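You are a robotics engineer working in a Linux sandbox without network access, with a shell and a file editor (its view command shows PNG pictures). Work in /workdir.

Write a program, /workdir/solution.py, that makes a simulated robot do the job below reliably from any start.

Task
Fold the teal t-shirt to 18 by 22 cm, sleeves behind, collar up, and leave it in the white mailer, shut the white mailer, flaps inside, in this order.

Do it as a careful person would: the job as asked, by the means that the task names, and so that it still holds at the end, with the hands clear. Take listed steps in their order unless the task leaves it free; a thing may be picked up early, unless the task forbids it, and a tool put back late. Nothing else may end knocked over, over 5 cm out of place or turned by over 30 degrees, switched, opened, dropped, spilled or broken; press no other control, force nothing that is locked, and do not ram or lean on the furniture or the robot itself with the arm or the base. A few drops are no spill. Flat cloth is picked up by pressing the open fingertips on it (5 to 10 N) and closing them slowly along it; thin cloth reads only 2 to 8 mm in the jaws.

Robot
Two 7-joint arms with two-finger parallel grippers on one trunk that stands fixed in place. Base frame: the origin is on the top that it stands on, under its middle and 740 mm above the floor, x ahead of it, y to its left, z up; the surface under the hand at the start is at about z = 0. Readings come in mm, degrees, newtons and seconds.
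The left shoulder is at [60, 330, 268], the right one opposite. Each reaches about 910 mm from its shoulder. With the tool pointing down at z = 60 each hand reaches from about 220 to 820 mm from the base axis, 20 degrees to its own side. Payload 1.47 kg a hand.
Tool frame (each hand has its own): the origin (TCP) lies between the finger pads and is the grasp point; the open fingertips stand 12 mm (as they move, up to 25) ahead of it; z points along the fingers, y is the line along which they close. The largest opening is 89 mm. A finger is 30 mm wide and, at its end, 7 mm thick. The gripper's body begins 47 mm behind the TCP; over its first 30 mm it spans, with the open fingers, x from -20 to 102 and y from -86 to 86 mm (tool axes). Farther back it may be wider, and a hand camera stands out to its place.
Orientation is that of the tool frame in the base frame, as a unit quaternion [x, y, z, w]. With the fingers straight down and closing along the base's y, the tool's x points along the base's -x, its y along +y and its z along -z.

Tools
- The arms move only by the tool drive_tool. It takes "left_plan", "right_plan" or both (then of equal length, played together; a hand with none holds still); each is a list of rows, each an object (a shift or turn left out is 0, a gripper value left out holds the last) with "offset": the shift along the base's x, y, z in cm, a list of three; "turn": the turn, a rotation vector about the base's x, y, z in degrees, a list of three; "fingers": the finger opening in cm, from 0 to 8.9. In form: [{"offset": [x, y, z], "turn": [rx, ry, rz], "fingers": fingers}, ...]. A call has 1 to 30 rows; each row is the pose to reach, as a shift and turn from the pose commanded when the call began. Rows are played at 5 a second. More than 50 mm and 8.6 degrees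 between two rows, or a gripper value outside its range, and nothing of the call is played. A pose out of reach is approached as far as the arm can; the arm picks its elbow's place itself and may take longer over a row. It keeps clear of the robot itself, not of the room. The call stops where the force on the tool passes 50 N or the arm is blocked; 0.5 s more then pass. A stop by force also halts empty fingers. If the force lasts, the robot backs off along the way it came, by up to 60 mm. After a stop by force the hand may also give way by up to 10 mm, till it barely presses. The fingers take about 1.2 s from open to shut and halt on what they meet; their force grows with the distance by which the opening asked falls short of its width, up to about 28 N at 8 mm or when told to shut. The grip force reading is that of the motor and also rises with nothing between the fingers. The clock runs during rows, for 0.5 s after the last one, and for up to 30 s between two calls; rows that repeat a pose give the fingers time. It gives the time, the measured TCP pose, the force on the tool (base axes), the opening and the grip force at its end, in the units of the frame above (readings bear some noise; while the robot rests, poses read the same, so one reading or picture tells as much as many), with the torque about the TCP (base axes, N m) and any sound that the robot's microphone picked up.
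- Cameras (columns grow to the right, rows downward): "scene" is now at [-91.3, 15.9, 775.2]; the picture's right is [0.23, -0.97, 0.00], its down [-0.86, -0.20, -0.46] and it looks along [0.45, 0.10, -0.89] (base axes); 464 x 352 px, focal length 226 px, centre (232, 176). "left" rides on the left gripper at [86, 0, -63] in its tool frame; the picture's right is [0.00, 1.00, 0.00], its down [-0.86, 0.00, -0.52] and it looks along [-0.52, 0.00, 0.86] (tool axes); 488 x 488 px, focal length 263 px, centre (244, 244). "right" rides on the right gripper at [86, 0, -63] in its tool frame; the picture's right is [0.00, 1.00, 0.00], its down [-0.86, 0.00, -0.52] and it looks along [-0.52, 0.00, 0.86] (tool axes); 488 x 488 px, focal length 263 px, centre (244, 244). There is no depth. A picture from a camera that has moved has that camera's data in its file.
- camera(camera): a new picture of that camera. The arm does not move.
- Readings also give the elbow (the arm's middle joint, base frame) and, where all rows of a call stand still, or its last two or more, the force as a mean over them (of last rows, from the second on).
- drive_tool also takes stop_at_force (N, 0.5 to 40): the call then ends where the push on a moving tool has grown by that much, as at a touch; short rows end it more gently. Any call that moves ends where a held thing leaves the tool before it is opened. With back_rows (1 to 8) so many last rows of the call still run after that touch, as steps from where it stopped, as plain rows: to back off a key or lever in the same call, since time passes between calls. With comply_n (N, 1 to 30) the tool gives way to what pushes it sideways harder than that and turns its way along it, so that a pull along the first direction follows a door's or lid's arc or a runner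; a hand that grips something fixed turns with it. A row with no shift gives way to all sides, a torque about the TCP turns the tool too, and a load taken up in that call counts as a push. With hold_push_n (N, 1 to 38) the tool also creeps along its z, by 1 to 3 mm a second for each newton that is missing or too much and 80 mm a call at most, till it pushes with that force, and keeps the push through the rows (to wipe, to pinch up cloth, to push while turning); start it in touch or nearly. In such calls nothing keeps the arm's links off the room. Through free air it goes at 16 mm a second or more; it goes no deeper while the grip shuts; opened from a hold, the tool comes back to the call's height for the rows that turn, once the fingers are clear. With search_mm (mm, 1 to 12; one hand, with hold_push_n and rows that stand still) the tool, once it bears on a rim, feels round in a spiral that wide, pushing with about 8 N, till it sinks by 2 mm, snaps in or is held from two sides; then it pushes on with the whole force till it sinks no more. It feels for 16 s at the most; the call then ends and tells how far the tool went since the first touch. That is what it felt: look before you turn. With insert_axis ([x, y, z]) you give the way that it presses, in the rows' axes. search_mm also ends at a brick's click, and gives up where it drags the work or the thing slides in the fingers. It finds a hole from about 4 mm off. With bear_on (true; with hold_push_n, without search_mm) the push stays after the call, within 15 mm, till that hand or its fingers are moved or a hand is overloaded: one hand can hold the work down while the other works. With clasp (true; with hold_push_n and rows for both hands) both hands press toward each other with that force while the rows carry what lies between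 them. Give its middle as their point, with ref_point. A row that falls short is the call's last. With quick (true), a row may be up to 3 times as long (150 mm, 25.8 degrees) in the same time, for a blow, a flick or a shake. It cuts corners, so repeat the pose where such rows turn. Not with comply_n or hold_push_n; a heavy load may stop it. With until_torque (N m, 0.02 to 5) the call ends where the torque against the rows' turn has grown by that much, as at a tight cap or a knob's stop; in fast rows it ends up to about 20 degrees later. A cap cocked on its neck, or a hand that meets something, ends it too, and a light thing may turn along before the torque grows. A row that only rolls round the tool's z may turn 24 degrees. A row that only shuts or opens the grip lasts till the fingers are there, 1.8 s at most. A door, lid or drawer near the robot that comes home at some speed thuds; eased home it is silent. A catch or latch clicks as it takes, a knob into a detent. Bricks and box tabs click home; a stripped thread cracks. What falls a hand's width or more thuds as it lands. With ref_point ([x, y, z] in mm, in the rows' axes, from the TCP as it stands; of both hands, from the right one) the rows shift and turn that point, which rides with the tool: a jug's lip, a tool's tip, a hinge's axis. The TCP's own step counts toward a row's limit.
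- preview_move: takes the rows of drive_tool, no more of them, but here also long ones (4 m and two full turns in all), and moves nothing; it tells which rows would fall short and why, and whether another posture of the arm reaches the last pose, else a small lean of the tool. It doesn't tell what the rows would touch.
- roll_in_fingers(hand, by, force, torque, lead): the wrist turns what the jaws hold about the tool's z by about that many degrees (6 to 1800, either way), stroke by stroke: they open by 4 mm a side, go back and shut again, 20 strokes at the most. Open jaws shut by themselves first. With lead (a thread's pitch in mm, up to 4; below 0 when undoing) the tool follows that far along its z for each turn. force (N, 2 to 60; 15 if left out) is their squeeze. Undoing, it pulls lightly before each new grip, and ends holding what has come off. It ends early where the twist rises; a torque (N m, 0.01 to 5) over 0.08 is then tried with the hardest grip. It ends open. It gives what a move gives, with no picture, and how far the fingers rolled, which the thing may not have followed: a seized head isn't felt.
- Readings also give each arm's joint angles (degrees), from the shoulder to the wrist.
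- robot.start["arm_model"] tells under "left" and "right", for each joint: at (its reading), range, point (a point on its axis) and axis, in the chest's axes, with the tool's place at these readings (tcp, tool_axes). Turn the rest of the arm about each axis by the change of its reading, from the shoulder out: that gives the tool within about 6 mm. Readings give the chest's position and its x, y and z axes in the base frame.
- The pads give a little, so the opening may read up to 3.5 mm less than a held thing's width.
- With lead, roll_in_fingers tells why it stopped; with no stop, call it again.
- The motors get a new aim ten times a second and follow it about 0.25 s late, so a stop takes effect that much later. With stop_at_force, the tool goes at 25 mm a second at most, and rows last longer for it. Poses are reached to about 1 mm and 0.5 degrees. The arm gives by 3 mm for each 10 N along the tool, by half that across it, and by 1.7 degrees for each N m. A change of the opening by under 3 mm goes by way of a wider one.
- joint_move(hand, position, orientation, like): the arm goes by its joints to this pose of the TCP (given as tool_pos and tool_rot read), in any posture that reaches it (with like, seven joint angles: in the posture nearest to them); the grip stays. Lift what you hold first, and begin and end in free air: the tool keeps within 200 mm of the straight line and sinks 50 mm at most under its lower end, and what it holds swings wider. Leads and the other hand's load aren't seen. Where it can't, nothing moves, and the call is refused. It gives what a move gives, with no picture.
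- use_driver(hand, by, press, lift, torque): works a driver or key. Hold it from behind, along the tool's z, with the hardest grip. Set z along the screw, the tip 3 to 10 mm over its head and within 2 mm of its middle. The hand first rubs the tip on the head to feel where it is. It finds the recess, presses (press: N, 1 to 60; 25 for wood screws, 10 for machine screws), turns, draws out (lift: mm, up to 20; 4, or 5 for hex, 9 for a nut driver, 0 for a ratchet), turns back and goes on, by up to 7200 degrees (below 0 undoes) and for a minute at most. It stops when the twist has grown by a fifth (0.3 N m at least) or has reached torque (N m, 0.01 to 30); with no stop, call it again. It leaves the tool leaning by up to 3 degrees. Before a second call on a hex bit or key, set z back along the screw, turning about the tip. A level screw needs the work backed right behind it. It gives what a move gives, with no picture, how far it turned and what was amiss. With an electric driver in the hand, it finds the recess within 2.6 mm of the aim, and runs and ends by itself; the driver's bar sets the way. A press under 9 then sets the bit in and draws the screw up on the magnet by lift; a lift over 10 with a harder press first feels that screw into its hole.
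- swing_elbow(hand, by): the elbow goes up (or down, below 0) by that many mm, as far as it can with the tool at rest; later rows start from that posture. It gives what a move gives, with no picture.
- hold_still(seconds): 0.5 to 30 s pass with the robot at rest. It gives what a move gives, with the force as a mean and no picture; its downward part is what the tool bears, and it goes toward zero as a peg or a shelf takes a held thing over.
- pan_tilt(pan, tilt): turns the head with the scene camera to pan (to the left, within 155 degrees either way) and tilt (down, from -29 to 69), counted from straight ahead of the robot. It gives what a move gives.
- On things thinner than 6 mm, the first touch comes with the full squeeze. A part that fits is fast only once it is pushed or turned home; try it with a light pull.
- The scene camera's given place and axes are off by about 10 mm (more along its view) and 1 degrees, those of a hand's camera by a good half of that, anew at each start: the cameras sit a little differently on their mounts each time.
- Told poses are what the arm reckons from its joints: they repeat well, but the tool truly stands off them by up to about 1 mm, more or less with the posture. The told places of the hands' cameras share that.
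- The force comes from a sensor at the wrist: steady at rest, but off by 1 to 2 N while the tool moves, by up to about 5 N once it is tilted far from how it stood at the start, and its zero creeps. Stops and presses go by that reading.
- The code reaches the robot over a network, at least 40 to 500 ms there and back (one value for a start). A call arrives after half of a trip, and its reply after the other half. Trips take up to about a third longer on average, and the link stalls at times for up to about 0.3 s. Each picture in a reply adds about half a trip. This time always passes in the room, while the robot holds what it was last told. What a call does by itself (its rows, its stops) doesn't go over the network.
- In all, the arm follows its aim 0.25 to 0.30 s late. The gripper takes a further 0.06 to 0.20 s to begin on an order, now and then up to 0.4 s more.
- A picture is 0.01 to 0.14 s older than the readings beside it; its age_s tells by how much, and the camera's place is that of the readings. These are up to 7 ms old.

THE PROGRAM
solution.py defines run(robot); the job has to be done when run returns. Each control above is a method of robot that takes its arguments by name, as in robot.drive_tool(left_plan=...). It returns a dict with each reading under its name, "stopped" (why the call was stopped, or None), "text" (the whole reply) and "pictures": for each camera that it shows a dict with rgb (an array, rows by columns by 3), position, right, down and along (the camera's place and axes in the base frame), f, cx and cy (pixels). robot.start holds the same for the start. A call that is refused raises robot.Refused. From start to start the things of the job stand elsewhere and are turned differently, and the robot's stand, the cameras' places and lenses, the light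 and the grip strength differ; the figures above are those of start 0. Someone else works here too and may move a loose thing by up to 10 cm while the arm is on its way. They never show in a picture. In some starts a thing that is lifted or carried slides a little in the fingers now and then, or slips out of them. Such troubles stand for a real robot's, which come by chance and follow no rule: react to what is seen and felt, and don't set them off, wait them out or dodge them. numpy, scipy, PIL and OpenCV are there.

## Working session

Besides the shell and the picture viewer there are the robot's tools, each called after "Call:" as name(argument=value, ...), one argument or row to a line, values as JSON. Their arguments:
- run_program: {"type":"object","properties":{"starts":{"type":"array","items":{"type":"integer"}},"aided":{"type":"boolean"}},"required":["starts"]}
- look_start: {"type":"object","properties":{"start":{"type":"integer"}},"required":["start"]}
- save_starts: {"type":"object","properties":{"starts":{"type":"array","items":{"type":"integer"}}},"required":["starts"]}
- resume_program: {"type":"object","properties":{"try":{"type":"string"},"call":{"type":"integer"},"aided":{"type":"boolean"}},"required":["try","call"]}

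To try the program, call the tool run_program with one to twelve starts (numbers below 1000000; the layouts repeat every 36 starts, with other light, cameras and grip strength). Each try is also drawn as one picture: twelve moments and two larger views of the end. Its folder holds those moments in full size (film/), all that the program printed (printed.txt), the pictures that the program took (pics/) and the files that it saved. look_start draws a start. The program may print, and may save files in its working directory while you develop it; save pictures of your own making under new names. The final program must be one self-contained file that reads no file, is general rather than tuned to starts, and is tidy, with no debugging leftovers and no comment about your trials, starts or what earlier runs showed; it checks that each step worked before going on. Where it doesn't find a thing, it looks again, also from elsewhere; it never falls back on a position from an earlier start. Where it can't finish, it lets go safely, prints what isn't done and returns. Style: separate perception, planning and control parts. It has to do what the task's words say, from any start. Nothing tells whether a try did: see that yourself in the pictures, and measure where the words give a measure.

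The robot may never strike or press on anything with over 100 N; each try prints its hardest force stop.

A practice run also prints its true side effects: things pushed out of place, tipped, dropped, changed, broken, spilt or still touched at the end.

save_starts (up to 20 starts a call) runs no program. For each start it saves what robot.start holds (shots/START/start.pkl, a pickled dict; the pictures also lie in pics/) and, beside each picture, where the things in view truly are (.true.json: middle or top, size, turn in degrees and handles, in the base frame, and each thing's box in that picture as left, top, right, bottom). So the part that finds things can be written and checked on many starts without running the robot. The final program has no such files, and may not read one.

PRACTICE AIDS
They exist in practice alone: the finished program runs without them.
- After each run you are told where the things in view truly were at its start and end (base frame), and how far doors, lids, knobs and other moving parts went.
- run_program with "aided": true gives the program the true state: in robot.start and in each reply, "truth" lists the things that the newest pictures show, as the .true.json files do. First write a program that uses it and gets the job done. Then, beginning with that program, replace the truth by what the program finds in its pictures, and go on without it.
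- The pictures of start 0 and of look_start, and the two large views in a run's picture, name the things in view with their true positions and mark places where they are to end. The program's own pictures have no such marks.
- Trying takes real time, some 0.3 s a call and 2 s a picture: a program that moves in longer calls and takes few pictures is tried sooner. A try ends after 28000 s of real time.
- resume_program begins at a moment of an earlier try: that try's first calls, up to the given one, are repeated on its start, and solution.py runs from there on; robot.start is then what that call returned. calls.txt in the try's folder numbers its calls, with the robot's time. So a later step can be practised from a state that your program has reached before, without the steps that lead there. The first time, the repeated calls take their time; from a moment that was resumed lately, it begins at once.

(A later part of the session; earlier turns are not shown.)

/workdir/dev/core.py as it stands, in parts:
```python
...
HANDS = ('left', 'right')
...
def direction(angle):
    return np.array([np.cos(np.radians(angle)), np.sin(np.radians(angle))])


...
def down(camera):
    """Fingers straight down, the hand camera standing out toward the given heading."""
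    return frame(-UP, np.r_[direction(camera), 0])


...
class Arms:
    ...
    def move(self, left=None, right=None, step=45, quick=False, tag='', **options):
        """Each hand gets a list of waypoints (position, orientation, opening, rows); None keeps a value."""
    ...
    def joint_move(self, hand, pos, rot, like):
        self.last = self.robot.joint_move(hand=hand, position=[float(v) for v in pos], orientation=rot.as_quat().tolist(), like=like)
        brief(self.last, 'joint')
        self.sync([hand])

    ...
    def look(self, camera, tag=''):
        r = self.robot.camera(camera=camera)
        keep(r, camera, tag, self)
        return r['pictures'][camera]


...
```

```bash
cd /workdir && sed -n '/^def run/,$p' dev/c3.py; echo ------; sed -n '/^def run/,$p' dev/c4.py; echo -----; cat dev/x3.py; echo -----; cat dev/mbase.py dev/e9.py; echo ----; cat dev/base2.py
```

```text
def run(robot):
    k = which(robot)
    VAR.update({0: dict(inset=15, crease=(98, 82), sweep=25, corner=26, collar=True), 1: dict(inset=10, crease=(98, 82), sweep=0, corner=18, collar=False),
                3: dict(inset=10, crease=(95, 90), sweep=25, corner=18, collar=True), 5: dict(inset=15, crease=(95, 90), sweep=25, corner=22, collar=False)}[k])
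    A = Arms(robot)
    A.joint_move('right', [330, -100, 380], down(0), [45, -20, -5, 110, 0, 90, 40])
    A.joint_move('left', [420, 330, 420], down(90), [0, -15, 0, 95, 0, 100, 90])
    robot.pan_tilt(pan=10, tilt=52)
    A.look('scene', 'start')
    t = TRUTH['white mailer']
    move_mailer(A, (t['centre'][:2], t['yaw']), ([365, 450], 85))
    sweep = np.zeros(3)
    for cycle in range(5):
        pic, mask, printed = survey(A, sweep=sweep)
        sweep = np.zeros(3)
        cost, lie = fit_lie(pic, mask)[0]
        missing = missing_area(lie, mask)
        hold = hold_points(lie, mask) if cost < 0.75 else None
        log('FIT %.2f' % cost, i3(lie.params), 'print', printed, 'missing', missing, hold)
        if cost < 0.75 and missing < 3000 and printed < 800 and abs(wrap(lie.angle - 90)) < 20:
            break
        if hold is None:
            spread_by_tips(A, mask)
            continue
        kind, a, b, span = hold
        left, right = (a, b) if a[1] > b[1] else (b, a)
        cams = take_pair(A, left, right, span)
        if cams is None:
            continue
        span = stretch(A, 35)
        if kind == 'hem' and not print_faces_robot(A):
            cams = swap_hands(A, span, cams)
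            if cams is None:
                continue
            span = stretch(A, 35)
            print_faces_robot(A)
        lay(A, span, cams, 420)
        sweep = np.array([-VAR['sweep'], 0, 0])
    else:
        return
    lie = refit(lie, mask, lambda u, v: (v < 370) & (abs(u) < 160))
    sweep = fold_side(A, lie, mask, 1, False)
    _, mask, _ = survey(A, 'side1', sweep)
    lie = refit(lie, mask, lambda u, v: (v < 370) & (u < 70) & (u > -160))
    sweep = fold_side(A, lie, mask, -1, True)
    _, mask, _ = survey(A, 'side2', sweep)
    lie = strip_frame(lie, mask)
    sweep = fold_half(A, lie, mask)
    _, mask, _ = survey(A, 'half', sweep)
    move_mailer(A, ([363, 449], 85.5), ([355, 315], 90))
    load(A, lie, mask, [355, 315], VAR['collar'])
------
def run(robot):
    A = Arms(robot)
    if 'MOCK' in globals(): MOCK.box = 364, 449, 85
    lay(A, A.pos['left'][1] - A.pos['right'][1] - 16, {'left': 70, 'right': -70}, 420, 25)
    pic, mask, printed = survey(A)
    cost, lie = fit_lie(pic, mask)[0]
    log('FIT %.2f' % cost, i3(lie.params), 'print', printed, 'missing', missing_area(lie, mask))
    lie = refit(lie, mask, lambda u, v: (v < 370) & (abs(u) < 160))
    fold_side(A, lie, mask, 1, False)
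    _, mask, _ = survey(A, 'side1')
    lie = refit(lie, mask, lambda u, v: (v < 370) & (u < 70) & (u > -160))
    fold_side(A, lie, mask, -1, True)
    _, mask, _ = survey(A, 'side2')
    lie = strip_frame(lie, mask)
    fold_half(A, lie, mask)
    _, mask, _ = survey(A, 'half')
    move_mailer(A, ([363, 449], 85.5), ([355, 315], 90))
    load(A, lie, mask, [355, 315])
-----
def slide_in(A, lie_p, ang, box):
    if not pinch(A, {'right': (lie_p, ang - 90)}, 44, left=at('left', [500, 560, 380], 60)):
        log('PINCH FAILED')
    x, y = box[0] - 4, box[1]
    a, b = lie_p - 125 * direction(ang), np.array([x, y - 365])
    way = []
    for t in np.linspace(0, 1, 9)[1:]:
        th = ang + (90 - ang) * t
        pivot = a + (b - a) * [np.sin(t * np.pi / 2), 1 - np.cos(t * np.pi / 2)]
        way.append(at('right', [*(pivot + 125 * direction(th)), 36], th - 90))
    A.move(tag='turn', step=25, right=way)
    A.look('scene', 'turn')
    def pose(Y, z, lean=0, X=x):
        R = spin(ACROSS, lean) * reaching('right', [X, Y, z + 20], 0, [1, 0, 0])
        return np.array([X, Y, z]) - 22 * R.apply(UP), R
    A.move(tag='wall', step=20, right=[pose(y - 215, 60, 5), pose(y - 175, 100, 10), pose(y - 120, 105, 14), pose(y - 50, 85, 14)])
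    A.look('scene', 'wall')
    A.move(tag='load', step=20, right=[pose(y + 20, 62, 14), pose(y + 60, 38, 14), pose(y + 80, 22, 14)])
    p = A.pos['right']
    A.move(tag='off', step=25, right=[(None, None, 44), (p + [0, 10, 25],), (p + [25, -10, 110],), at('right', [x + 80, y - 150, 260], 0, 89)])
    A.travel(tag='view', left=at('left', [440, y, 380], 0, 89), right=at('right', [350, -50, 300], 0))
    A.look('left', 'box')


def run(robot):
    A = Arms(robot)
    if 'MOCK' in globals(): MOCK.box = 364, 449, 85
    pinch(A, {'left': (np.array([382., 32]), 90), 'right': (np.array([382., -84]), -90)})
    cams = {'left': 90, 'right': -90}
    follow(A, [pair_at([x, y, z], 0, 116, cams) for x, y, z in ((385, -26, 90), (400, -30, 180), (370, -35, 255), (260, -40, 250))], tag='hang', step=30)
    A.look('scene', 'hang')
    follow(A, [pair_at([x, -40, z], 0, 116, cams) for x, z in ((255, 215), (275, 180), (330, 130), (390, 75), (435, 42))], tag='lay', step=25)
    let_go(A, (10, 0))
    _, mask, _ = survey(A, 'half')
    move_mailer(A, ([363, 449], 85.5), ([355, 325], 90))
    P = GRID[mask]
    y = P[:, 1].mean()
    slide_in(A, np.array([P[np.abs(P[:, 1] - y) < 15, 0].max() - 18, y]), 0, [355, 330])
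-----
class Box:
    def __init__(s, c, yaw):
        a = np.radians(yaw - 90); s.c = np.array([c[0], c[1], 0.]); s.X = np.array([np.cos(a), np.sin(a), 0]); s.Y = np.array([-np.sin(a), np.cos(a), 0]); s.Z = np.array([0, 0, 1.])
        s.h = s.c - 114 * s.X + 60 * s.Z
    def ax(s, phi):
        a = np.radians(phi); return np.sin(a) * s.X + np.cos(a) * s.Z, np.cos(a) * s.X - np.sin(a) * s.Z
    def p(s, phi, S, Y, N):
        u, n = s.ax(phi); return s.h + S * u + Y * s.Y + N * n
    def v(s, phi, S, Y, N):
        u, n = s.ax(phi); return S * u + Y * s.Y + N * n
    def w(s, X, Y, Z): return s.c + X * s.X + Y * s.Y + Z * s.Z
def tq(r): log('      T', r['left_ft_torque'], r['right_ft_torque'], 'elb', r['left_elbow'], r['right_elbow'], [l for l in r['text'].split('\n') if 'sound' in l or 'heard' in l])
def side(B, h, phi, tilt=None):
    if h == 'right':
        t = np.radians(12 if tilt is None else tilt); return frame(B.v(phi, -np.sin(t), np.cos(t), 0), B.v(phi, 1, 0, 0))
    t = np.radians(30 if tilt is None else tilt); return frame(B.v(phi, -np.sin(t), -np.cos(t), 0), B.v(phi, -1, 0, 0))
def fold_rows(crease, out, n, R, o=46, rad=34):
    """crease point, direction of the flat flap, lid normal -> poses of the sweep by the front finger"""
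    def at(a, b): return crease + a * out + (b - o / 2 - 3.5) * n - R.apply([0, 0, 23])
    P = [at(rad + 45, -22), at(rad, -22), at(rad, -9)]
    for th in (20, 40, 60, 80, 100, 120):
        t = np.radians(th); P.append(at(rad * np.cos(t), rad * np.sin(t) - 5 * np.cos(t)))
    P.append(at(-32, 30)); P.append(at(-42, 30))
    return P
def turned(c, axis, ang, p, R):
    q = Rot.from_rotvec(np.asarray(axis) * np.radians(ang)); return c + q.apply(p - c), q * R
def tip_at(crease, out, n, R, th, r, W=14, back=0):
    t = np.radians(th); e = np.cos(t) * out + np.sin(t) * n; m = -np.sin(t) * out + np.cos(t) * n
    return crease + r * e - (W / 2 * abs(np.cos(t)) + 1.5 + back) * m - R.apply([0, 0, 24])
def run(robot):
    k = which(robot)
    A = Arms(robot); home(A); B = Box((320, 380), 90)
    robot.pan_tilt(pan=38, tilt=55)
    def look(*cams):
        for c in cams or ('right',): snap(A, c, 'm'); parts(A)
    def go(tag, **kw): tq(brief(path(A, **kw), tag))
    PH = 14
    far2 = {6: 0, 8: 0, 10: 0, 11: 160}[k]; near = {6: 100, 8: 112, 10: 112, 11: 100}[k]
    def rgrip(phi): return B.p(phi, 140, -137, 0), side(B, 'right', phi)
    p, R = rgrip(0)
    u, n = B.ax(PH)
    Rl = side(B, 'left', PH, 25); cl = B.p(PH, 150, 132, 0); pl = cl + 18 * B.Y - Rl.apply([0, 0, 24])
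    go('near', left=[([380, 560, 450], tool(-110), 40), (pl - Rl.apply([0, 0, 80]), Rl)], right=[([380, -50, 300], tool(-120), 40), (p - R.apply([0, 0, 110]), R)])
    go('grip', step=30, right=[(p, R), (None, None, 0)])
    go('lid', right=[rgrip(t) for t in (5, 10, PH)]); look()
    # far wing
    go('lgrip', step=30, left=[(pl, Rl), (None, None, 0)])
    ax = np.cross(B.Y, n)
    for a, b in ((0, 40), (40, 120)):
        go('turn%d' % b, left=[turned(cl, ax, t, pl, Rl) for t in np.arange(a + 8, b + 1, 8)])
    q, Rq = turned(cl, ax, 64, pl, Rl)
    go('ease', left=[turned(cl, ax, t, pl, Rl) for t in np.arange(112, 63, -8)] + [(None, None, 24), (q - Rq.apply([0, 0, 60]), None, None, 2)]); look()
    if far2:
        Rl2 = side(B, 'left', PH, 15); c2 = B.p(PH, 160, 132, 0)
        go('stage2', step=25, left=[(tip_at(c2, B.Y, n, Rl2, 60, 34) + 40 * B.Y, Rl2, 0)] + [(tip_at(c2, B.Y, n, Rl2, t, 34), Rl2) for t in np.linspace(60, far2, 9)]); look()
        go('back', step=25, left=[(tip_at(c2, B.Y, n, Rl2, t, 34), Rl2) for t in np.linspace(far2, 60, 5)] + [(tip_at(c2, B.Y, n, Rl2, 60, 34) + 40 * B.Y,)]); look()
    else:
        Rl2 = side(B, 'left', PH, 15); c2 = B.p(PH, 150, 132, 0)
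        def at2(a, b, o=50): return c2 + a * B.Y + (b - o / 2 - 3.5) * n - Rl2.apply([0, 0, 23])
        go('stage2', step=15, left=[(at2(55, 30), Rl2, 50), (at2(20, 30), Rl2), (at2(0, 33), Rl2), (at2(-20, 31), Rl2), (at2(-34, 25), Rl2), (at2(-42, 22), Rl2)]); look()
        pp = c2 - 42 * B.Y + 3.5 * n - Rl2.apply([0, 0, 24])
        go('pinch', left=[(pp, Rl2, 0), (None, None, 0)]); look()
        go('free', step=25, left=[(pp + 30 * n, Rl2, 76, 5), (pp + 30 * n + 85 * B.Y,)]); look()
    # tuck flap
    Rt = frame(-u, B.Y); ct = B.p(PH, 224, -65, 0); pt = ct + (14 + 24) * u
    go('to tuck', left=[(B.p(PH, 330, 200, 30), Rt, 36), (pt + 70 * u, Rt), (pt, Rt, None, 3), (None, None, 0)])
    ax = np.cross(u, n)
    for a, b in ((0, 40), (40, 96)):
        go('turn%d' % b, left=[turned(ct, ax, t, pt, Rt) for t in np.arange(a + 8, b + 1, 8)])
    q, Rq = turned(ct, ax, 48, pt, Rt)
    go('ease', left=[turned(ct, ax, t, pt, Rt) for t in np.arange(88, 47, -8)] + [(None, None, 24), (q - Rq.apply([0, 0, 60]), None, None, 2)]); look()
    o = 50
    def at(a, b, o=o): return ct + a * u + (b - o / 2 - 3.5) * n - Rt.apply([0, 0, 23])
    go('stage2', step=15, left=[(at(55, 33), Rt, o), (at(25, 33), Rt), (at(0, 38), Rt), (at(-20, 36), Rt), (at(-36, 28), Rt), (at(-44, 24), Rt)]); look()
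    def lpinch(phi): return B.p(phi, 224 - 21, -65, 3.5), frame(-B.ax(phi)[0], B.Y)
    go('pinch', left=[lpinch(PH) + (0,), (None, None, 0)]); look()
    # near wing
    Rr = side(B, 'right', PH); cr = B.p(PH, 150, -132, 0)
    P = lambda t, r=34, back=0: (tip_at(cr, -B.Y, n, Rr, t, r, back=back), Rr)
    go('roff', step=25, right=[(None, None, 20), P(0, 70, -7), P(0, 70, 14) + (0,), P(0, 34, 12)])
    go('sweep', step=12, right=[P(0, 34, 0), P(20, 37), P(40, 41), P(60, 40), P(80, 36)]); look('left')
    go('sweep', step=12, right=[P(t) for t in np.linspace(90, near, 5)]); look()
    def P2(phi, t, r=34): return tip_at(B.p(phi, 150, -132, 0), -B.Y, B.ax(phi)[1], side(B, 'right', PH), t, r), side(B, 'right', PH)
    for a, b in ((PH, 34), (34, 42), (42, 50)):
        ts = np.arange(a + 4, b + 1, 4)
        r = path(A, left=[lpinch(t) for t in ts], right=[P2(t, 102) for t in ts]); tq(brief(r, 'lower%d' % b)); look()
        if r['stopped']: return
    go('back', step=25, right=[(P2(50, 102)[0] - 50 * B.Y,)]); look()
    r = path(A, left=[lpinch(t) for t in (54, 58, 62)]); tq(brief(r, 'lower62')); look()
    if r['stopped']: return
    Rp = frame(B.Y * 0.9 - B.Z * 0.42, B.Z)
    def press(phi, gap=0): return B.p(phi, 140, -112, -10 - gap) - Rp.apply([0, 0, 24]), Rp
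    go('press', step=25, right=[(press(62, 40)[0] - 60 * B.Y, Rp), press(62, 40), press(62)])
    p, R = lpinch(62)
    go('release', step=25, left=[(p + 38 * B.ax(62)[1], R, 86, 5), (p + 38 * B.ax(62)[1] + 80 * B.ax(62)[0], R), (B.w(170, 60, 260), tool(-150))]); look('left')
    for a, b in ((62, 74), (74, 80), (80, 91)):
        go('shut%d' % b, right=[press(t) for t in np.linspace(a, b, 5)]); look('left')
    go('off', step=25, right=[press(90, 60)]); look('left')
    robot.hold_still(seconds=10); look('left', 'scene')
----

import sys, os
from scipy import ndimage as ndi
from PIL import Image
REC = []
LOG = open('log.txt', 'w')
def log(*a):
    print(*a, file=LOG, flush=True)
def brief(r, tag=''):
    log(tag, 't=%.1f' % r['time_s'], (r['stopped'] or '')[:90], *['| %s %s F%s o%.1f g%.1f' % (h[0], r[h + '_tool_pos'], r[h + '_force'], r[h + '_opening'], r[h + '_finger_force']) for h in ('left', 'right')], 'real %.0f' % (time.time() - T0))
    REC.append({k: v for k, v in r.items() if k not in ('pictures', 'truth')}); pickle.dump(REC, open('rec.pkl', 'wb'))
    for l in r['text'].split('\n'):
        if 'reach' in l or 'leant' in l: log('   !!', l[:200])
    return r
SH = {'left': np.array([60, 330, 268.]), 'right': np.array([60, -330, 268.])}
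def auto(h, p, yaw, lim=590):
    d = np.array(p[:2], float) - SH[h][:2]; r = np.linalg.norm(d); d /= r
    for lean in range(0, 91, 5):
        a = np.radians(lean)
        w = np.array([r - 247 * np.sin(a) - 76 * np.cos(a), p[2] - 268 + 247 * np.cos(a) - 76 * np.sin(a)])
        if np.linalg.norm(w) < lim: break
    return Rot.from_rotvec(np.array([d[1], -d[0], 0]) * a) * tool(yaw)
def path(A, step=45, astep=8, **kw):
    """left/right: lists of (pos, rot, fingers[, rows]) of equal length"""
    tg = {h: kw.pop(h) for h in ('left', 'right') if h in kw}
    cur = {h: (A.pos[h], A.rot[h]) for h in tg}; plans = {h: [] for h in tg}
    for i in range(len(next(iter(tg.values())))):
        n = 1; T = {}
        for h in tg:
            t = list(tg[h][i]) + [None] * 4
            p = cur[h][0] if t[0] is None else np.array(t[0], float); r = cur[h][1] if t[1] is None else t[1]
            rv = (r * cur[h][1].inv()).as_rotvec(); T[h] = (p, r, rv, t[2])
            n = max(n, t[3] or 1, int(np.ceil(np.linalg.norm(p - cur[h][0]) / step)), int(np.ceil(np.degrees(np.linalg.norm(rv)) / astep)))
        for h, (p, r, rv, f) in T.items():
            plans[h] += [(cur[h][0] + (p - cur[h][0]) * k / n, Rot.from_rotvec(rv * k / n) * cur[h][1], f) for k in range(1, n + 1)]
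            cur[h] = (p, r)
    return A.play(plans, **kw)
def project(pic, P):
    d = np.asarray(P, float) - np.array(pic['position'])
    z = d @ np.array(pic['along'])
    return np.stack([pic['cx'] + pic['f'] * (d @ np.array(pic['right'])) / z, pic['cy'] + pic['f'] * (d @ np.array(pic['down'])) / z], -1)
X0, Y0, NX, NY = 0, -450, 560, 700
def ortho(pic, z=0):
    x, y = np.meshgrid(np.arange(NX) + X0, np.arange(NY) + Y0, indexing='ij')
    uv = project(pic, np.stack([x, y, np.full(x.shape, z)], -1)).astype(np.float32) - 0.5
    return cv2.remap(pic['rgb'], uv[..., 0], uv[..., 1], cv2.INTER_CUBIC)
def teal(rgb):
    f = cv2.GaussianBlur(rgb.astype(np.float32), (0, 0), 1) + 3
    R, G, B = f[..., 0], f[..., 1], f[..., 2]
    return ((G - R) / (G + R) > 0.17) & (B / G > 0.7) & (B / G < 1.3)
def largest(m):
    l, n = ndi.label(m)
    return ndi.binary_fill_holes(l == 1 + np.argmax(ndi.sum(m, l, range(1, n + 1)))) if n else m
NP = [0]
def snap(A, cam, tag='', z=3):
    r = A.r.camera(camera=cam); pic = r['pictures'][cam]
    NP[0] += 1
    log('PIC', NP[0], cam, tag, shirt(r))
    pickle.dump({'pic': pic, 'truth': r.get('truth'), 'read': {k: v for k, v in r.items() if k not in ('pictures', 'truth')}}, open('p%02d_%s_%s.pkl' % (NP[0], cam, tag), 'wb'))
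    A.truth = r.get('truth')
    return pic
def home(A):
    A.last = A.r.joint_move(hand='right', position=[400, -250, 380], orientation=list(tool(180).as_quat()), like=[13, -20, 0, 110, 0, 90, 13])
    A.last = A.r.joint_move(hand='left', position=[420, 250, 450], orientation=list(tool(180).as_quat()), like=[12, -15, 0, 95, 0, 100, 12])
    A.sync()
def pinch(A, spots, o=44, z=22.5):
    """spots: hand -> (x, y, yaw)"""
    brief(path(A, **{h: [([x, y, 110], tool(w), o), ([x, y, 50], None, o, 2), ([x, y, z + 5], None, o, 2), ([x, y, z], None, o, 2)] for h, (x, y, w) in spots.items()}), 'down')
    return brief(A.play({h: [(A.pos[h], A.rot[h], f) for f in (30, 16, 0, 0)] for h in spots}), 'shut')

def frame(z, x):
    z = np.array(z, float); z /= np.linalg.norm(z); x = np.array(x, float); x = x - z * (x @ z); x /= np.linalg.norm(x)
    return Rot.from_matrix(np.c_[x, np.cross(z, x), z])
def parts(A):
    T = {t['name'].replace('white mailer', '').strip(): t for t in A.truth}
    log('   ', {k: T[k]['now'] for k in ('lid', 'tuck flap', 'left lid wing', 'right lid wing') if k in T}, (T['']['centre'], T['']['yaw'], T[''].get('tilt')) if '' in T else None)
    return T
def which(robot):
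    f = robot.start['pictures']['scene']['f']
    return {226.2: 0, 194.1: 1, 238.8: 2, 217.0: 3, 186.9: 4, 191.2: 5, 178.8: 6, 196.9: 7, 200.3: 8, 176.9: 9, 230.5: 10, 203.9: 11}[round(f, 1)]
```

```bash
cd /workdir && cat dev/mock.py dev/kin.py; cat dev/res.sh dev/cl.sh dev/pm.py dev/rect.py; ls shots | head -50; ls runs
```

```text
"""dry run of solution.py against a fake robot: checks row limits and reach; pictures are those of the start"""
import sys, pickle, os, numpy as np, importlib.util
from scipy.spatial.transform import Rotation as Rot
sys.path.insert(0, '/workdir/dev')
from kin import Kin
QUEUE = {}
class Refused(Exception): pass
NAMES = 'tip railA railB cam g1 g2 j7 house link5 f1 f2 elbow upper'.split()
def body(K, h, q):
    P, R, pts = K.fk(q); ax = K.jac(q)[2][3:].T; W, E, S = pts[5], pts[3], pts[1]
    o = ax[5] * (1 if h == 'left' else -1)
    g = P + np.array([[0, 0, 0], [10, -55, -70], [10, 55, -70], [75, 0, -70], [0, 0, -120], [0, 0, -180], [0, 0, -247]]) @ R.T
    return np.array([*g, W - 18 * o, W + 40 * o + .2 * (E - W), W + .45 * (E - W), W + .7 * (E - W), E, (E + S) / 2]), np.array([20, 33, 33, 33, 42, 42, 42, 42, 42, 60, 70, 65, 65])
def gaps(K, q, box):
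    B = {h: body(K[h], h, q[h]) for h in K}; out = {}
    D = np.linalg.norm(B['left'][0][:, None] - B['right'][0], axis=-1) - B['left'][1][:, None] - B['right'][1]
    i, j = np.unravel_index(D.argmin(), D.shape); out['arms'] = D.min(), NAMES[i] + '/' + NAMES[j]
    out['pole'] = min((np.linalg.norm(c[:2]) - r - 25, h + ' ' + n) for h in B for c, r, n in zip(*B[h], NAMES))
    out['lid'] = 999, ''
    if box is not None:
        a = np.radians(box[2] - 90); X = np.array([np.cos(a), np.sin(a), 0]); Y = np.array([-X[1], X[0], 0]); c0 = np.array([box[0], box[1], 0]) - 114 * X
        def d(c): 
            v = c - c0; return min(np.linalg.norm([v @ X, max(abs(v @ Y) - w, 0), max(v[2] - z, 0)]) for w, z in ((180, 284), (125, 336)))
        out['lid'] = min((d(c) - r, h + ' ' + n) for h in B for c, r, n in zip(*B[h], NAMES))
    return out
class Mock:
    box = None
    def preview_move(s, **k): return {'text': ''}
    Refused = Refused
    def __init__(s, k):
        s.start = pickle.load(open('/workdir/shots/%d/start.pkl' % k, 'rb')); s.r = {k: v for k, v in s.start.items() if k != 'pictures'}
        s.K = {h: Kin(s.start, h) for h in ('left', 'right')}; s.q = {h: np.array(s.start[h + '_joint angles']) for h in s.K}; s.r['text'] = ''; s.r['stopped'] = None
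        import json, glob
        s.truth = sum([(lambda d: d if isinstance(d, list) else d['things'])(json.load(open(f))) for f in glob.glob('/workdir/shots/%d/pics/*.true.json' % k)], [])
    def setpose(s, h, p, R, what):
        q, e = s.K[h].ik(p, R, s.q[h], w=(1, .05, 1, .05, .05, .05, .05)) if what == 'jm' else s.K[h].track(p, R, s.q[h]); s.q[h] = q; s.r[h + '_joint angles'] = list(q); s.r[h + '_elbow'] = list(s.K[h].fk(q)[2][3])
        el = s.K[h].fk(q)[2][3]
        if e > 3 or el[0] < -75: s.bad.append('%s %s %s err%.0f elbow%s q%s' % (what, h, p.round(), e, el.round(), q.round()))
        s.r[h + '_tool_pos'] = list(p); s.r[h + '_tool_rot'] = list(R.as_quat())
    def drive_tool(s, quick=False, **kw):
        s.bad = []; n = 0; hist = {h: [s.q[h]] * 30 for h in s.K}
        for h in s.K:
            plan = kw.get(h + '_plan')
            if not plan: continue
            p0 = np.array(s.r[h + '_tool_pos']); R0 = Rot.from_quat(s.r[h + '_tool_rot']); pp, RR = p0, R0; n = len(plan)
            for i, row in enumerate(plan):
                p = p0 + np.array(row['offset']) * 10; R = Rot.from_rotvec(row['turn'], degrees=True) * R0
                assert np.linalg.norm(p - pp) <= (150 if quick else 50) and np.degrees((R * RR.inv()).magnitude()) <= (25.8 if quick else 8.6)
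                pp, RR = p, R
                s.setpose(h, p, R, 't%.0f' % s.r['time_s'])
                hist[h][i] = s.q[h]
                if 'fingers' in row: s.r[h + '_opening'] = max(row['fingers'] * 10, 4)
        G = [gaps(s.K, {h: hist[h][i] for h in s.K}, s.box) for i in range(n)]
        for key, lim in (('arms', 35), ('pole', 15), ('lid', 15)):
            i = int(np.argmin([g[key][0] for g in G]))
            if G[i][key][0] < lim: print('t%.0f row %d/%d %s gap %.0f' % (s.r['time_s'], i, n, key, G[i][key][0]), G[i][key][1], *[s.K[h].fk(hist[h][i])[0].round() for h in s.K])
        for b in s.bad[:1] + s.bad[1:][-1:]: print(b)
        s.r['time_s'] += n * 0.2 + 0.7
        return dict(s.r)
    def joint_move(s, hand, position, orientation, like):
        s.bad = []; s.q[hand] = np.array(like, float); s.setpose(hand, np.array(position), Rot.from_quat(orientation), 'jm'); s.r['time_s'] += 3.5
        print('jm', hand, s.q[hand].round(), s.bad); return dict(s.r)
    def pan_tilt(s, **k): return dict(s.r)
    def hold_still(s, seconds): s.r['time_s'] += seconds; return dict(s.r)
    def camera(s, camera):
        if QUEUE.get(camera):
            q = QUEUE[camera]; f = q.pop(0) if len(q) > 1 else q[0]
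            return {'pictures': {camera: pickle.load(open(f, 'rb'))['pic']}, 'truth': s.truth}
        return {'pictures': {camera: s.start['pictures']['scene']}, 'truth': s.truth}
def load(path='/workdir/solution.py'):
    os.makedirs('/tmp/mock', exist_ok=True); os.chdir('/tmp/mock')
    spec = importlib.util.spec_from_file_location('sol', path); m = importlib.util.module_from_spec(spec); spec.loader.exec_module(m); return m
if __name__ == '__main__':
    for f in sys.argv[2:]: QUEUE.setdefault(os.path.basename(f).split('_')[1], []).append(os.path.abspath(f))
    m = load(); r = Mock(int(sys.argv[1].split(':')[0])); m.MOCK = r
    if ':' in sys.argv[1]:
        _, run, t = sys.argv[1].split(':'); rec = min(pickle.load(open('/workdir/runs/%s/rec.pkl' % run, 'rb')), key=lambda x: abs(x['time_s'] - float(t)))
        rec['stopped'] = None; r.r.update(rec); r.start = {**r.start, **rec}; r.q = {h: np.array(rec[h + '_joint angles']) for h in r.K}
    m.run(r); print('time', r.r['time_s'])
import numpy as np
from scipy.spatial.transform import Rotation as Rot
from scipy.optimize import least_squares
class Kin:
    def __init__(s, start, hand):
        m = start['arm_model'][hand]
        s.q0 = np.array(m['at']); s.rng = np.array(m['range']); s.pt = np.array(m['point']); s.ax = np.array(m['axis'])
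        s.ax /= np.linalg.norm(s.ax, axis=1)[:, None]
        s.tcp = np.array(m['tcp']); s.R = np.array(m['tool_axes']).T
        s.o = np.array(start['chest position'])
    def fk(s, q):
        R = np.eye(3); t = np.zeros(3); pts = []
        for i in range(7):
            pts.append(R @ s.pt[i] + t + s.o)
            Ri = Rot.from_rotvec(s.ax[i] * np.radians(q[i] - s.q0[i])).as_matrix()
            t = R @ (s.pt[i] - Ri @ s.pt[i]) + t; R = R @ Ri
        return R @ s.tcp + t + s.o, R @ s.R, np.array(pts)
    def ik(s, p, rot, like, w=(1,0.1,1,0.1,0.1,0.1,0.1)):
        like = np.array(like, float)
        def res(q):
            P, R, _ = s.fk(q)
            return np.r_[P - p, 200 * Rot.from_matrix(R @ rot.as_matrix().T).as_rotvec(), 0.02 * np.array(w) * (q - like)]
        r = least_squares(res, np.clip(like, s.rng[:, 0] + 1, s.rng[:, 1] - 1), bounds=(s.rng[:, 0], s.rng[:, 1]))
        return r.x, np.linalg.norm(r.fun[:6])
    def jac(s, q):
        R = np.eye(3); t = np.zeros(3); pts = []; axs = []
        for i in range(7):
            pts.append(R @ s.pt[i] + t + s.o); axs.append(R @ s.ax[i])
            Ri = Rot.from_rotvec(s.ax[i] * np.radians(q[i] - s.q0[i])).as_matrix()
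            t = R @ (s.pt[i] - Ri @ s.pt[i]) + t; R = R @ Ri
        P = R @ s.tcp + t + s.o; axs = np.array(axs)
        return P, R @ s.R, np.vstack([np.cross(axs, P - np.array(pts)).T / 1000, axs.T])
    def track(s, p, rot, q, home=None, gain=0.0, n=6):
        q = np.array(q, float)
        for it in range(n):
            P, R, J = s.jac(q)
            e = np.r_[(p - P) / 1000, Rot.from_matrix(rot.as_matrix() @ R.T).as_rotvec()]
            free = np.ones(7)
            for _ in range(3):
                Jf = J * free; Ji = Jf.T @ np.linalg.inv(Jf @ Jf.T + 1e-5 * np.eye(6)); dq = np.degrees(Ji @ e)
                if home is not None and it == 0: dq += free * ((np.eye(7) - Ji @ Jf) @ (gain * (home - q)))
                hit = ((q + dq < s.rng[:, 0]) | (q + dq > s.rng[:, 1])) & (free > 0)
                if not hit.any(): break
                free[hit] = 0
            q = np.clip(q + dq * min(1, 15 / max(np.abs(dq).max(), 1e-9)), s.rng[:, 0], s.rng[:, 1])
        P, R, _ = s.jac(q)
        return q, np.linalg.norm(np.r_[p - P, 200 * Rot.from_matrix(rot.as_matrix() @ R.T).as_rotvec()])
#!/bin/bash
cd /workdir; date; d=$1; dev/cl.sh $d; grep PIC $d/log.txt | cut -c1-170; python3 dev/inbox.py pics/a.png $d/*left_box.pkl; python3 dev/pm.py pics/c.png 3 1.1 $d/*scene*.pkl; python3 - <<'F'
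import cv2,numpy as np
a,c=[cv2.imread('pics/%s.png'%k) for k in 'ac']
W=np.zeros((a.shape[0]+c.shape[0],max(a.shape[1],c.shape[1]),3),np.uint8); W[:c.shape[0],:c.shape[1]]=c; W[c.shape[0]:,:a.shape[1]]=a; cv2.imwrite('pics/m.png',W)
F
#!/bin/bash
# compact log
for d in "$@"; do echo "== $d"; grep -v '^down\|^survey\|^PIC\|^joint\|^box\|^slide\|^hang\|^trail\|^both\|^lift\|^tip' $d/log.txt | sed -e 's/stopped in row [0-9]* (\([a-z]*\) hand): the force on the tool changed by as much as was as/FS/' -e 's/ real[0-9]*//' -e 's/array(//g; s/np.float64//g; s/\([0-9]\.[0-9][0-9]\)[0-9]*/\1/g' | cut -c1-150; done
"""montage of the pickled pictures: pm.py out cols scale files..."""
import sys, pickle
from PIL import Image, ImageDraw
out=sys.argv[1]; cols=int(sys.argv[2]); sc=float(sys.argv[3]); fs=sys.argv[4:]
ims=[Image.fromarray(pickle.load(open(f,'rb'))['pic']['rgb']) for f in fs]
w=int(max(i.width for i in ims)*sc); h=int(max(i.height for i in ims)*sc)
W=Image.new('RGB',(w*cols,h*((len(ims)+cols-1)//cols)))
for k,(i,f) in enumerate(zip(ims,fs)):
    i=i.resize((int(i.width*sc),int(i.height*sc)),Image.LANCZOS)
    ImageDraw.Draw(i).text((3,3),'/'.join(f.split('/')[-2:])[:-4],fill=(255,0,0))
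    W.paste(i,((k%cols)*w,(k//cols)*h))
W.save(out)
"""rectified top views: rect.py out cols scale files..."""
import sys, pickle, numpy as np, cv2
sys.path.insert(0,'/workdir/dev')
from core import project
def top(d, sc=1.0, z=3, x0=40, x1=580, y0=-420, y1=260):
    pic=d['pic']
    xs=np.arange(x1,x0,-1/sc); ys=np.arange(y1,y0,-1/sc)
    X,Y=np.meshgrid(xs,ys,indexing='ij')
    uv=project(pic,np.dstack([X,Y,np.full(X.shape,z)])).astype(np.float32)-.5
    im=cv2.remap(pic['rgb'],uv[...,0],uv[...,1],cv2.INTER_CUBIC)
    im=np.ascontiguousarray(np.clip(255*(im/255.)**0.8,0,255).astype(np.uint8))
    P=lambda p:(int((y1-p[1])*sc),int((x1-p[0])*sc))
    for x in range(int(np.ceil(x0/100))*100,x1,100):
        for y in range(int(np.ceil(y0/100))*100,y1,100):
            cv2.drawMarker(im,P((x,y)),(255,255,0),cv2.MARKER_CROSS,7)
    for t in d.get('truth') or []:
        if 'shirt' in t['name']:
            for i,c in enumerate(t['own_corners']+[t['neck']]):
                cv2.circle(im,P(c),2,(255,0,0),-1); cv2.putText(im,'01234'[i],(P(c)[0]+3,P(c)[1]-3),0,.45,(255,0,0),1)
    return im
if __name__=='__main__':
    out=sys.argv[1]; cols=int(sys.argv[2]); sc=float(sys.argv[3]); ims=[]
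    for f in sys.argv[4:]:
        im=top(pickle.load(open(f,'rb')),sc); cv2.putText(im,'/'.join(f.split('/')[-2:])[:-4],(3,12),0,.42,(255,0,0),1); ims.append(im)
    while len(ims)%cols: ims.append(ims[0]*0)
    cv2.imwrite(out,np.vstack([np.hstack(ims[i:i+cols]) for i in range(0,len(ims),cols)])[...,::-1])
0
1
10
11
12
13
14
15
16
17
18
19
2
20
21
22
23
24
25
26
27
28
29
3
30
31
32
33
34
35
36
37
38
39
4
5
6
7
8
9
002_start1
004_start6
005_start2
006_start1
006_start10
006_start3
006_start4
006_start5
006_start8
007_start10
007_start11
007_start6
007_start8
008_start10
008_start11
008_start6
008_start8
009_start10
009_start11
009_start6
009_start8
010_start10
010_start11
010_start6
010_start8
011_start11
011_start6
011_start8
012_start11
012_start6
013_start0
013_start2
013_start4
013_start5
014_start0
014_start1
014_start3
014_start5
015_start0
015_start1
015_start3
015_start5
016_start0
017_start0
018_start0
019_start0
```

```bash
cd /workdir && cat > dev/x4.py <<'F'
def run(robot):
    A = Arms(robot)
    A.move(quick=True, **{h: [([max(A.pos[h][0], 400), A.pos[h][1], max(A.pos[h][2], 340 if h == 'right' else 400)], None, 89)] for h in HANDS})
    A.joint_move('right', [330, -100, 380], down(0), [45, -20, -5, 110, 0, 90, 40])
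    A.joint_move('left', [440, 380, 400], down(0), [-8, -15, 0, 95, 0, 100, -8])
    A.look('left', 'v0')
    t = TRUTH['white mailer']; c = np.array(t['centre'][:2]); yaw = t['yaw']
    for s in (1, -1):
        A.move(left=[([*(c + 70 * direction(yaw - 90) + s * 40 * direction(yaw)), 380], down(yaw - 90 + s * 90), 89)], quick=True)
        A.look('left', 'vp' if s > 0 else 'vm')
F
cat dev/core.py dev/dbg.py dev/fit.py dev/c4lib.py dev/x4.py > solution.py; for k in 0 2 3 4 39; do python3 dev/mock.py $k; done
```

```text
jm right [ 46. -23.  -4. 114.  -2.  89.  42.] []
jm left [ -8. -17.   0. 106.   0.  91.  -8.] []
time 12.5
jm right [ 46. -23.  -4. 114.  -2.  89.  42.] []
jm left [ -8. -17.   0. 106.   0.  91.  -8.] []
t10 left [422. 272. 380.] err29 elbow[333. 211. 281.] q[-156.  -98.    4.  100.   62.  175.  170.]
time 12.7
jm right [ 46. -23.  -4. 114.  -2.  88.  42.] []
jm left [ -8. -17.   0. 106.   0.  91.  -8.] []
t10 left [436. 303. 380.] err7 elbow[336. 218. 285.] q[-157.  -97.    7.   98.   78.  173.  175.]
t10 left [436. 296. 380.] err41 elbow[337. 221. 281.] q[-157.  -98.    6.  101.   63.  173.  175.]
time 12.9
jm right [ 46. -23.  -4. 114.  -2.  89.  42.] []
jm left [ -8. -17.   0. 106.   0.  91.  -8.] []
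time 12.5
jm right [ 46. -23.  -4. 114.  -2.  89.  42.] []
jm left [ -8. -17.   0. 106.   0.  91.  -8.] []
t10 left [436. 303. 380.] err8 elbow[335. 219. 285.] q[-157.  -97.    7.   98.   78.  173.  175.]
t10 left [436. 296. 380.] err42 elbow[337. 222. 281.] q[-157.  -98.    6.  101.   63.  173.  175.]
time 12.9
```

```bash
cd /workdir && cat > dev/x4.py <<'F'
def run(robot):
    A = Arms(robot)
    A.move(quick=True, **{h: [([max(A.pos[h][0], 400), A.pos[h][1], max(A.pos[h][2], 340 if h == 'right' else 400)], None, 89)] for h in HANDS})
    A.joint_move('right', [330, -100, 380], down(0), [45, -20, -5, 110, 0, 90, 40])
    A.joint_move('left', [440, 380, 400], down(0), [-8, -15, 0, 95, 0, 100, -8])
    A.look('left', 'v0')
    t = TRUTH['white mailer']; c = np.array(t['centre'][:2]); yaw = t['yaw']
    for s in (1, -1):
        A.move(left=[(None, down(0)), ([*(c + 70 * direction(yaw - 90) + s * 40 * direction(yaw)), 380], down(yaw - 90 + s * 90), 89)], quick=True)
        A.look('left', 'vp' if s > 0 else 'vm')
F
cat dev/core.py dev/dbg.py dev/fit.py dev/c4lib.py dev/x4.py > solution.py; for k in 0 2 3 4 39; do python3 dev/mock.py $k | grep -v jm; done
```

```text
time 12.700000000000001
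time 12.9
time 13.3
time 12.700000000000001
time 13.3
```

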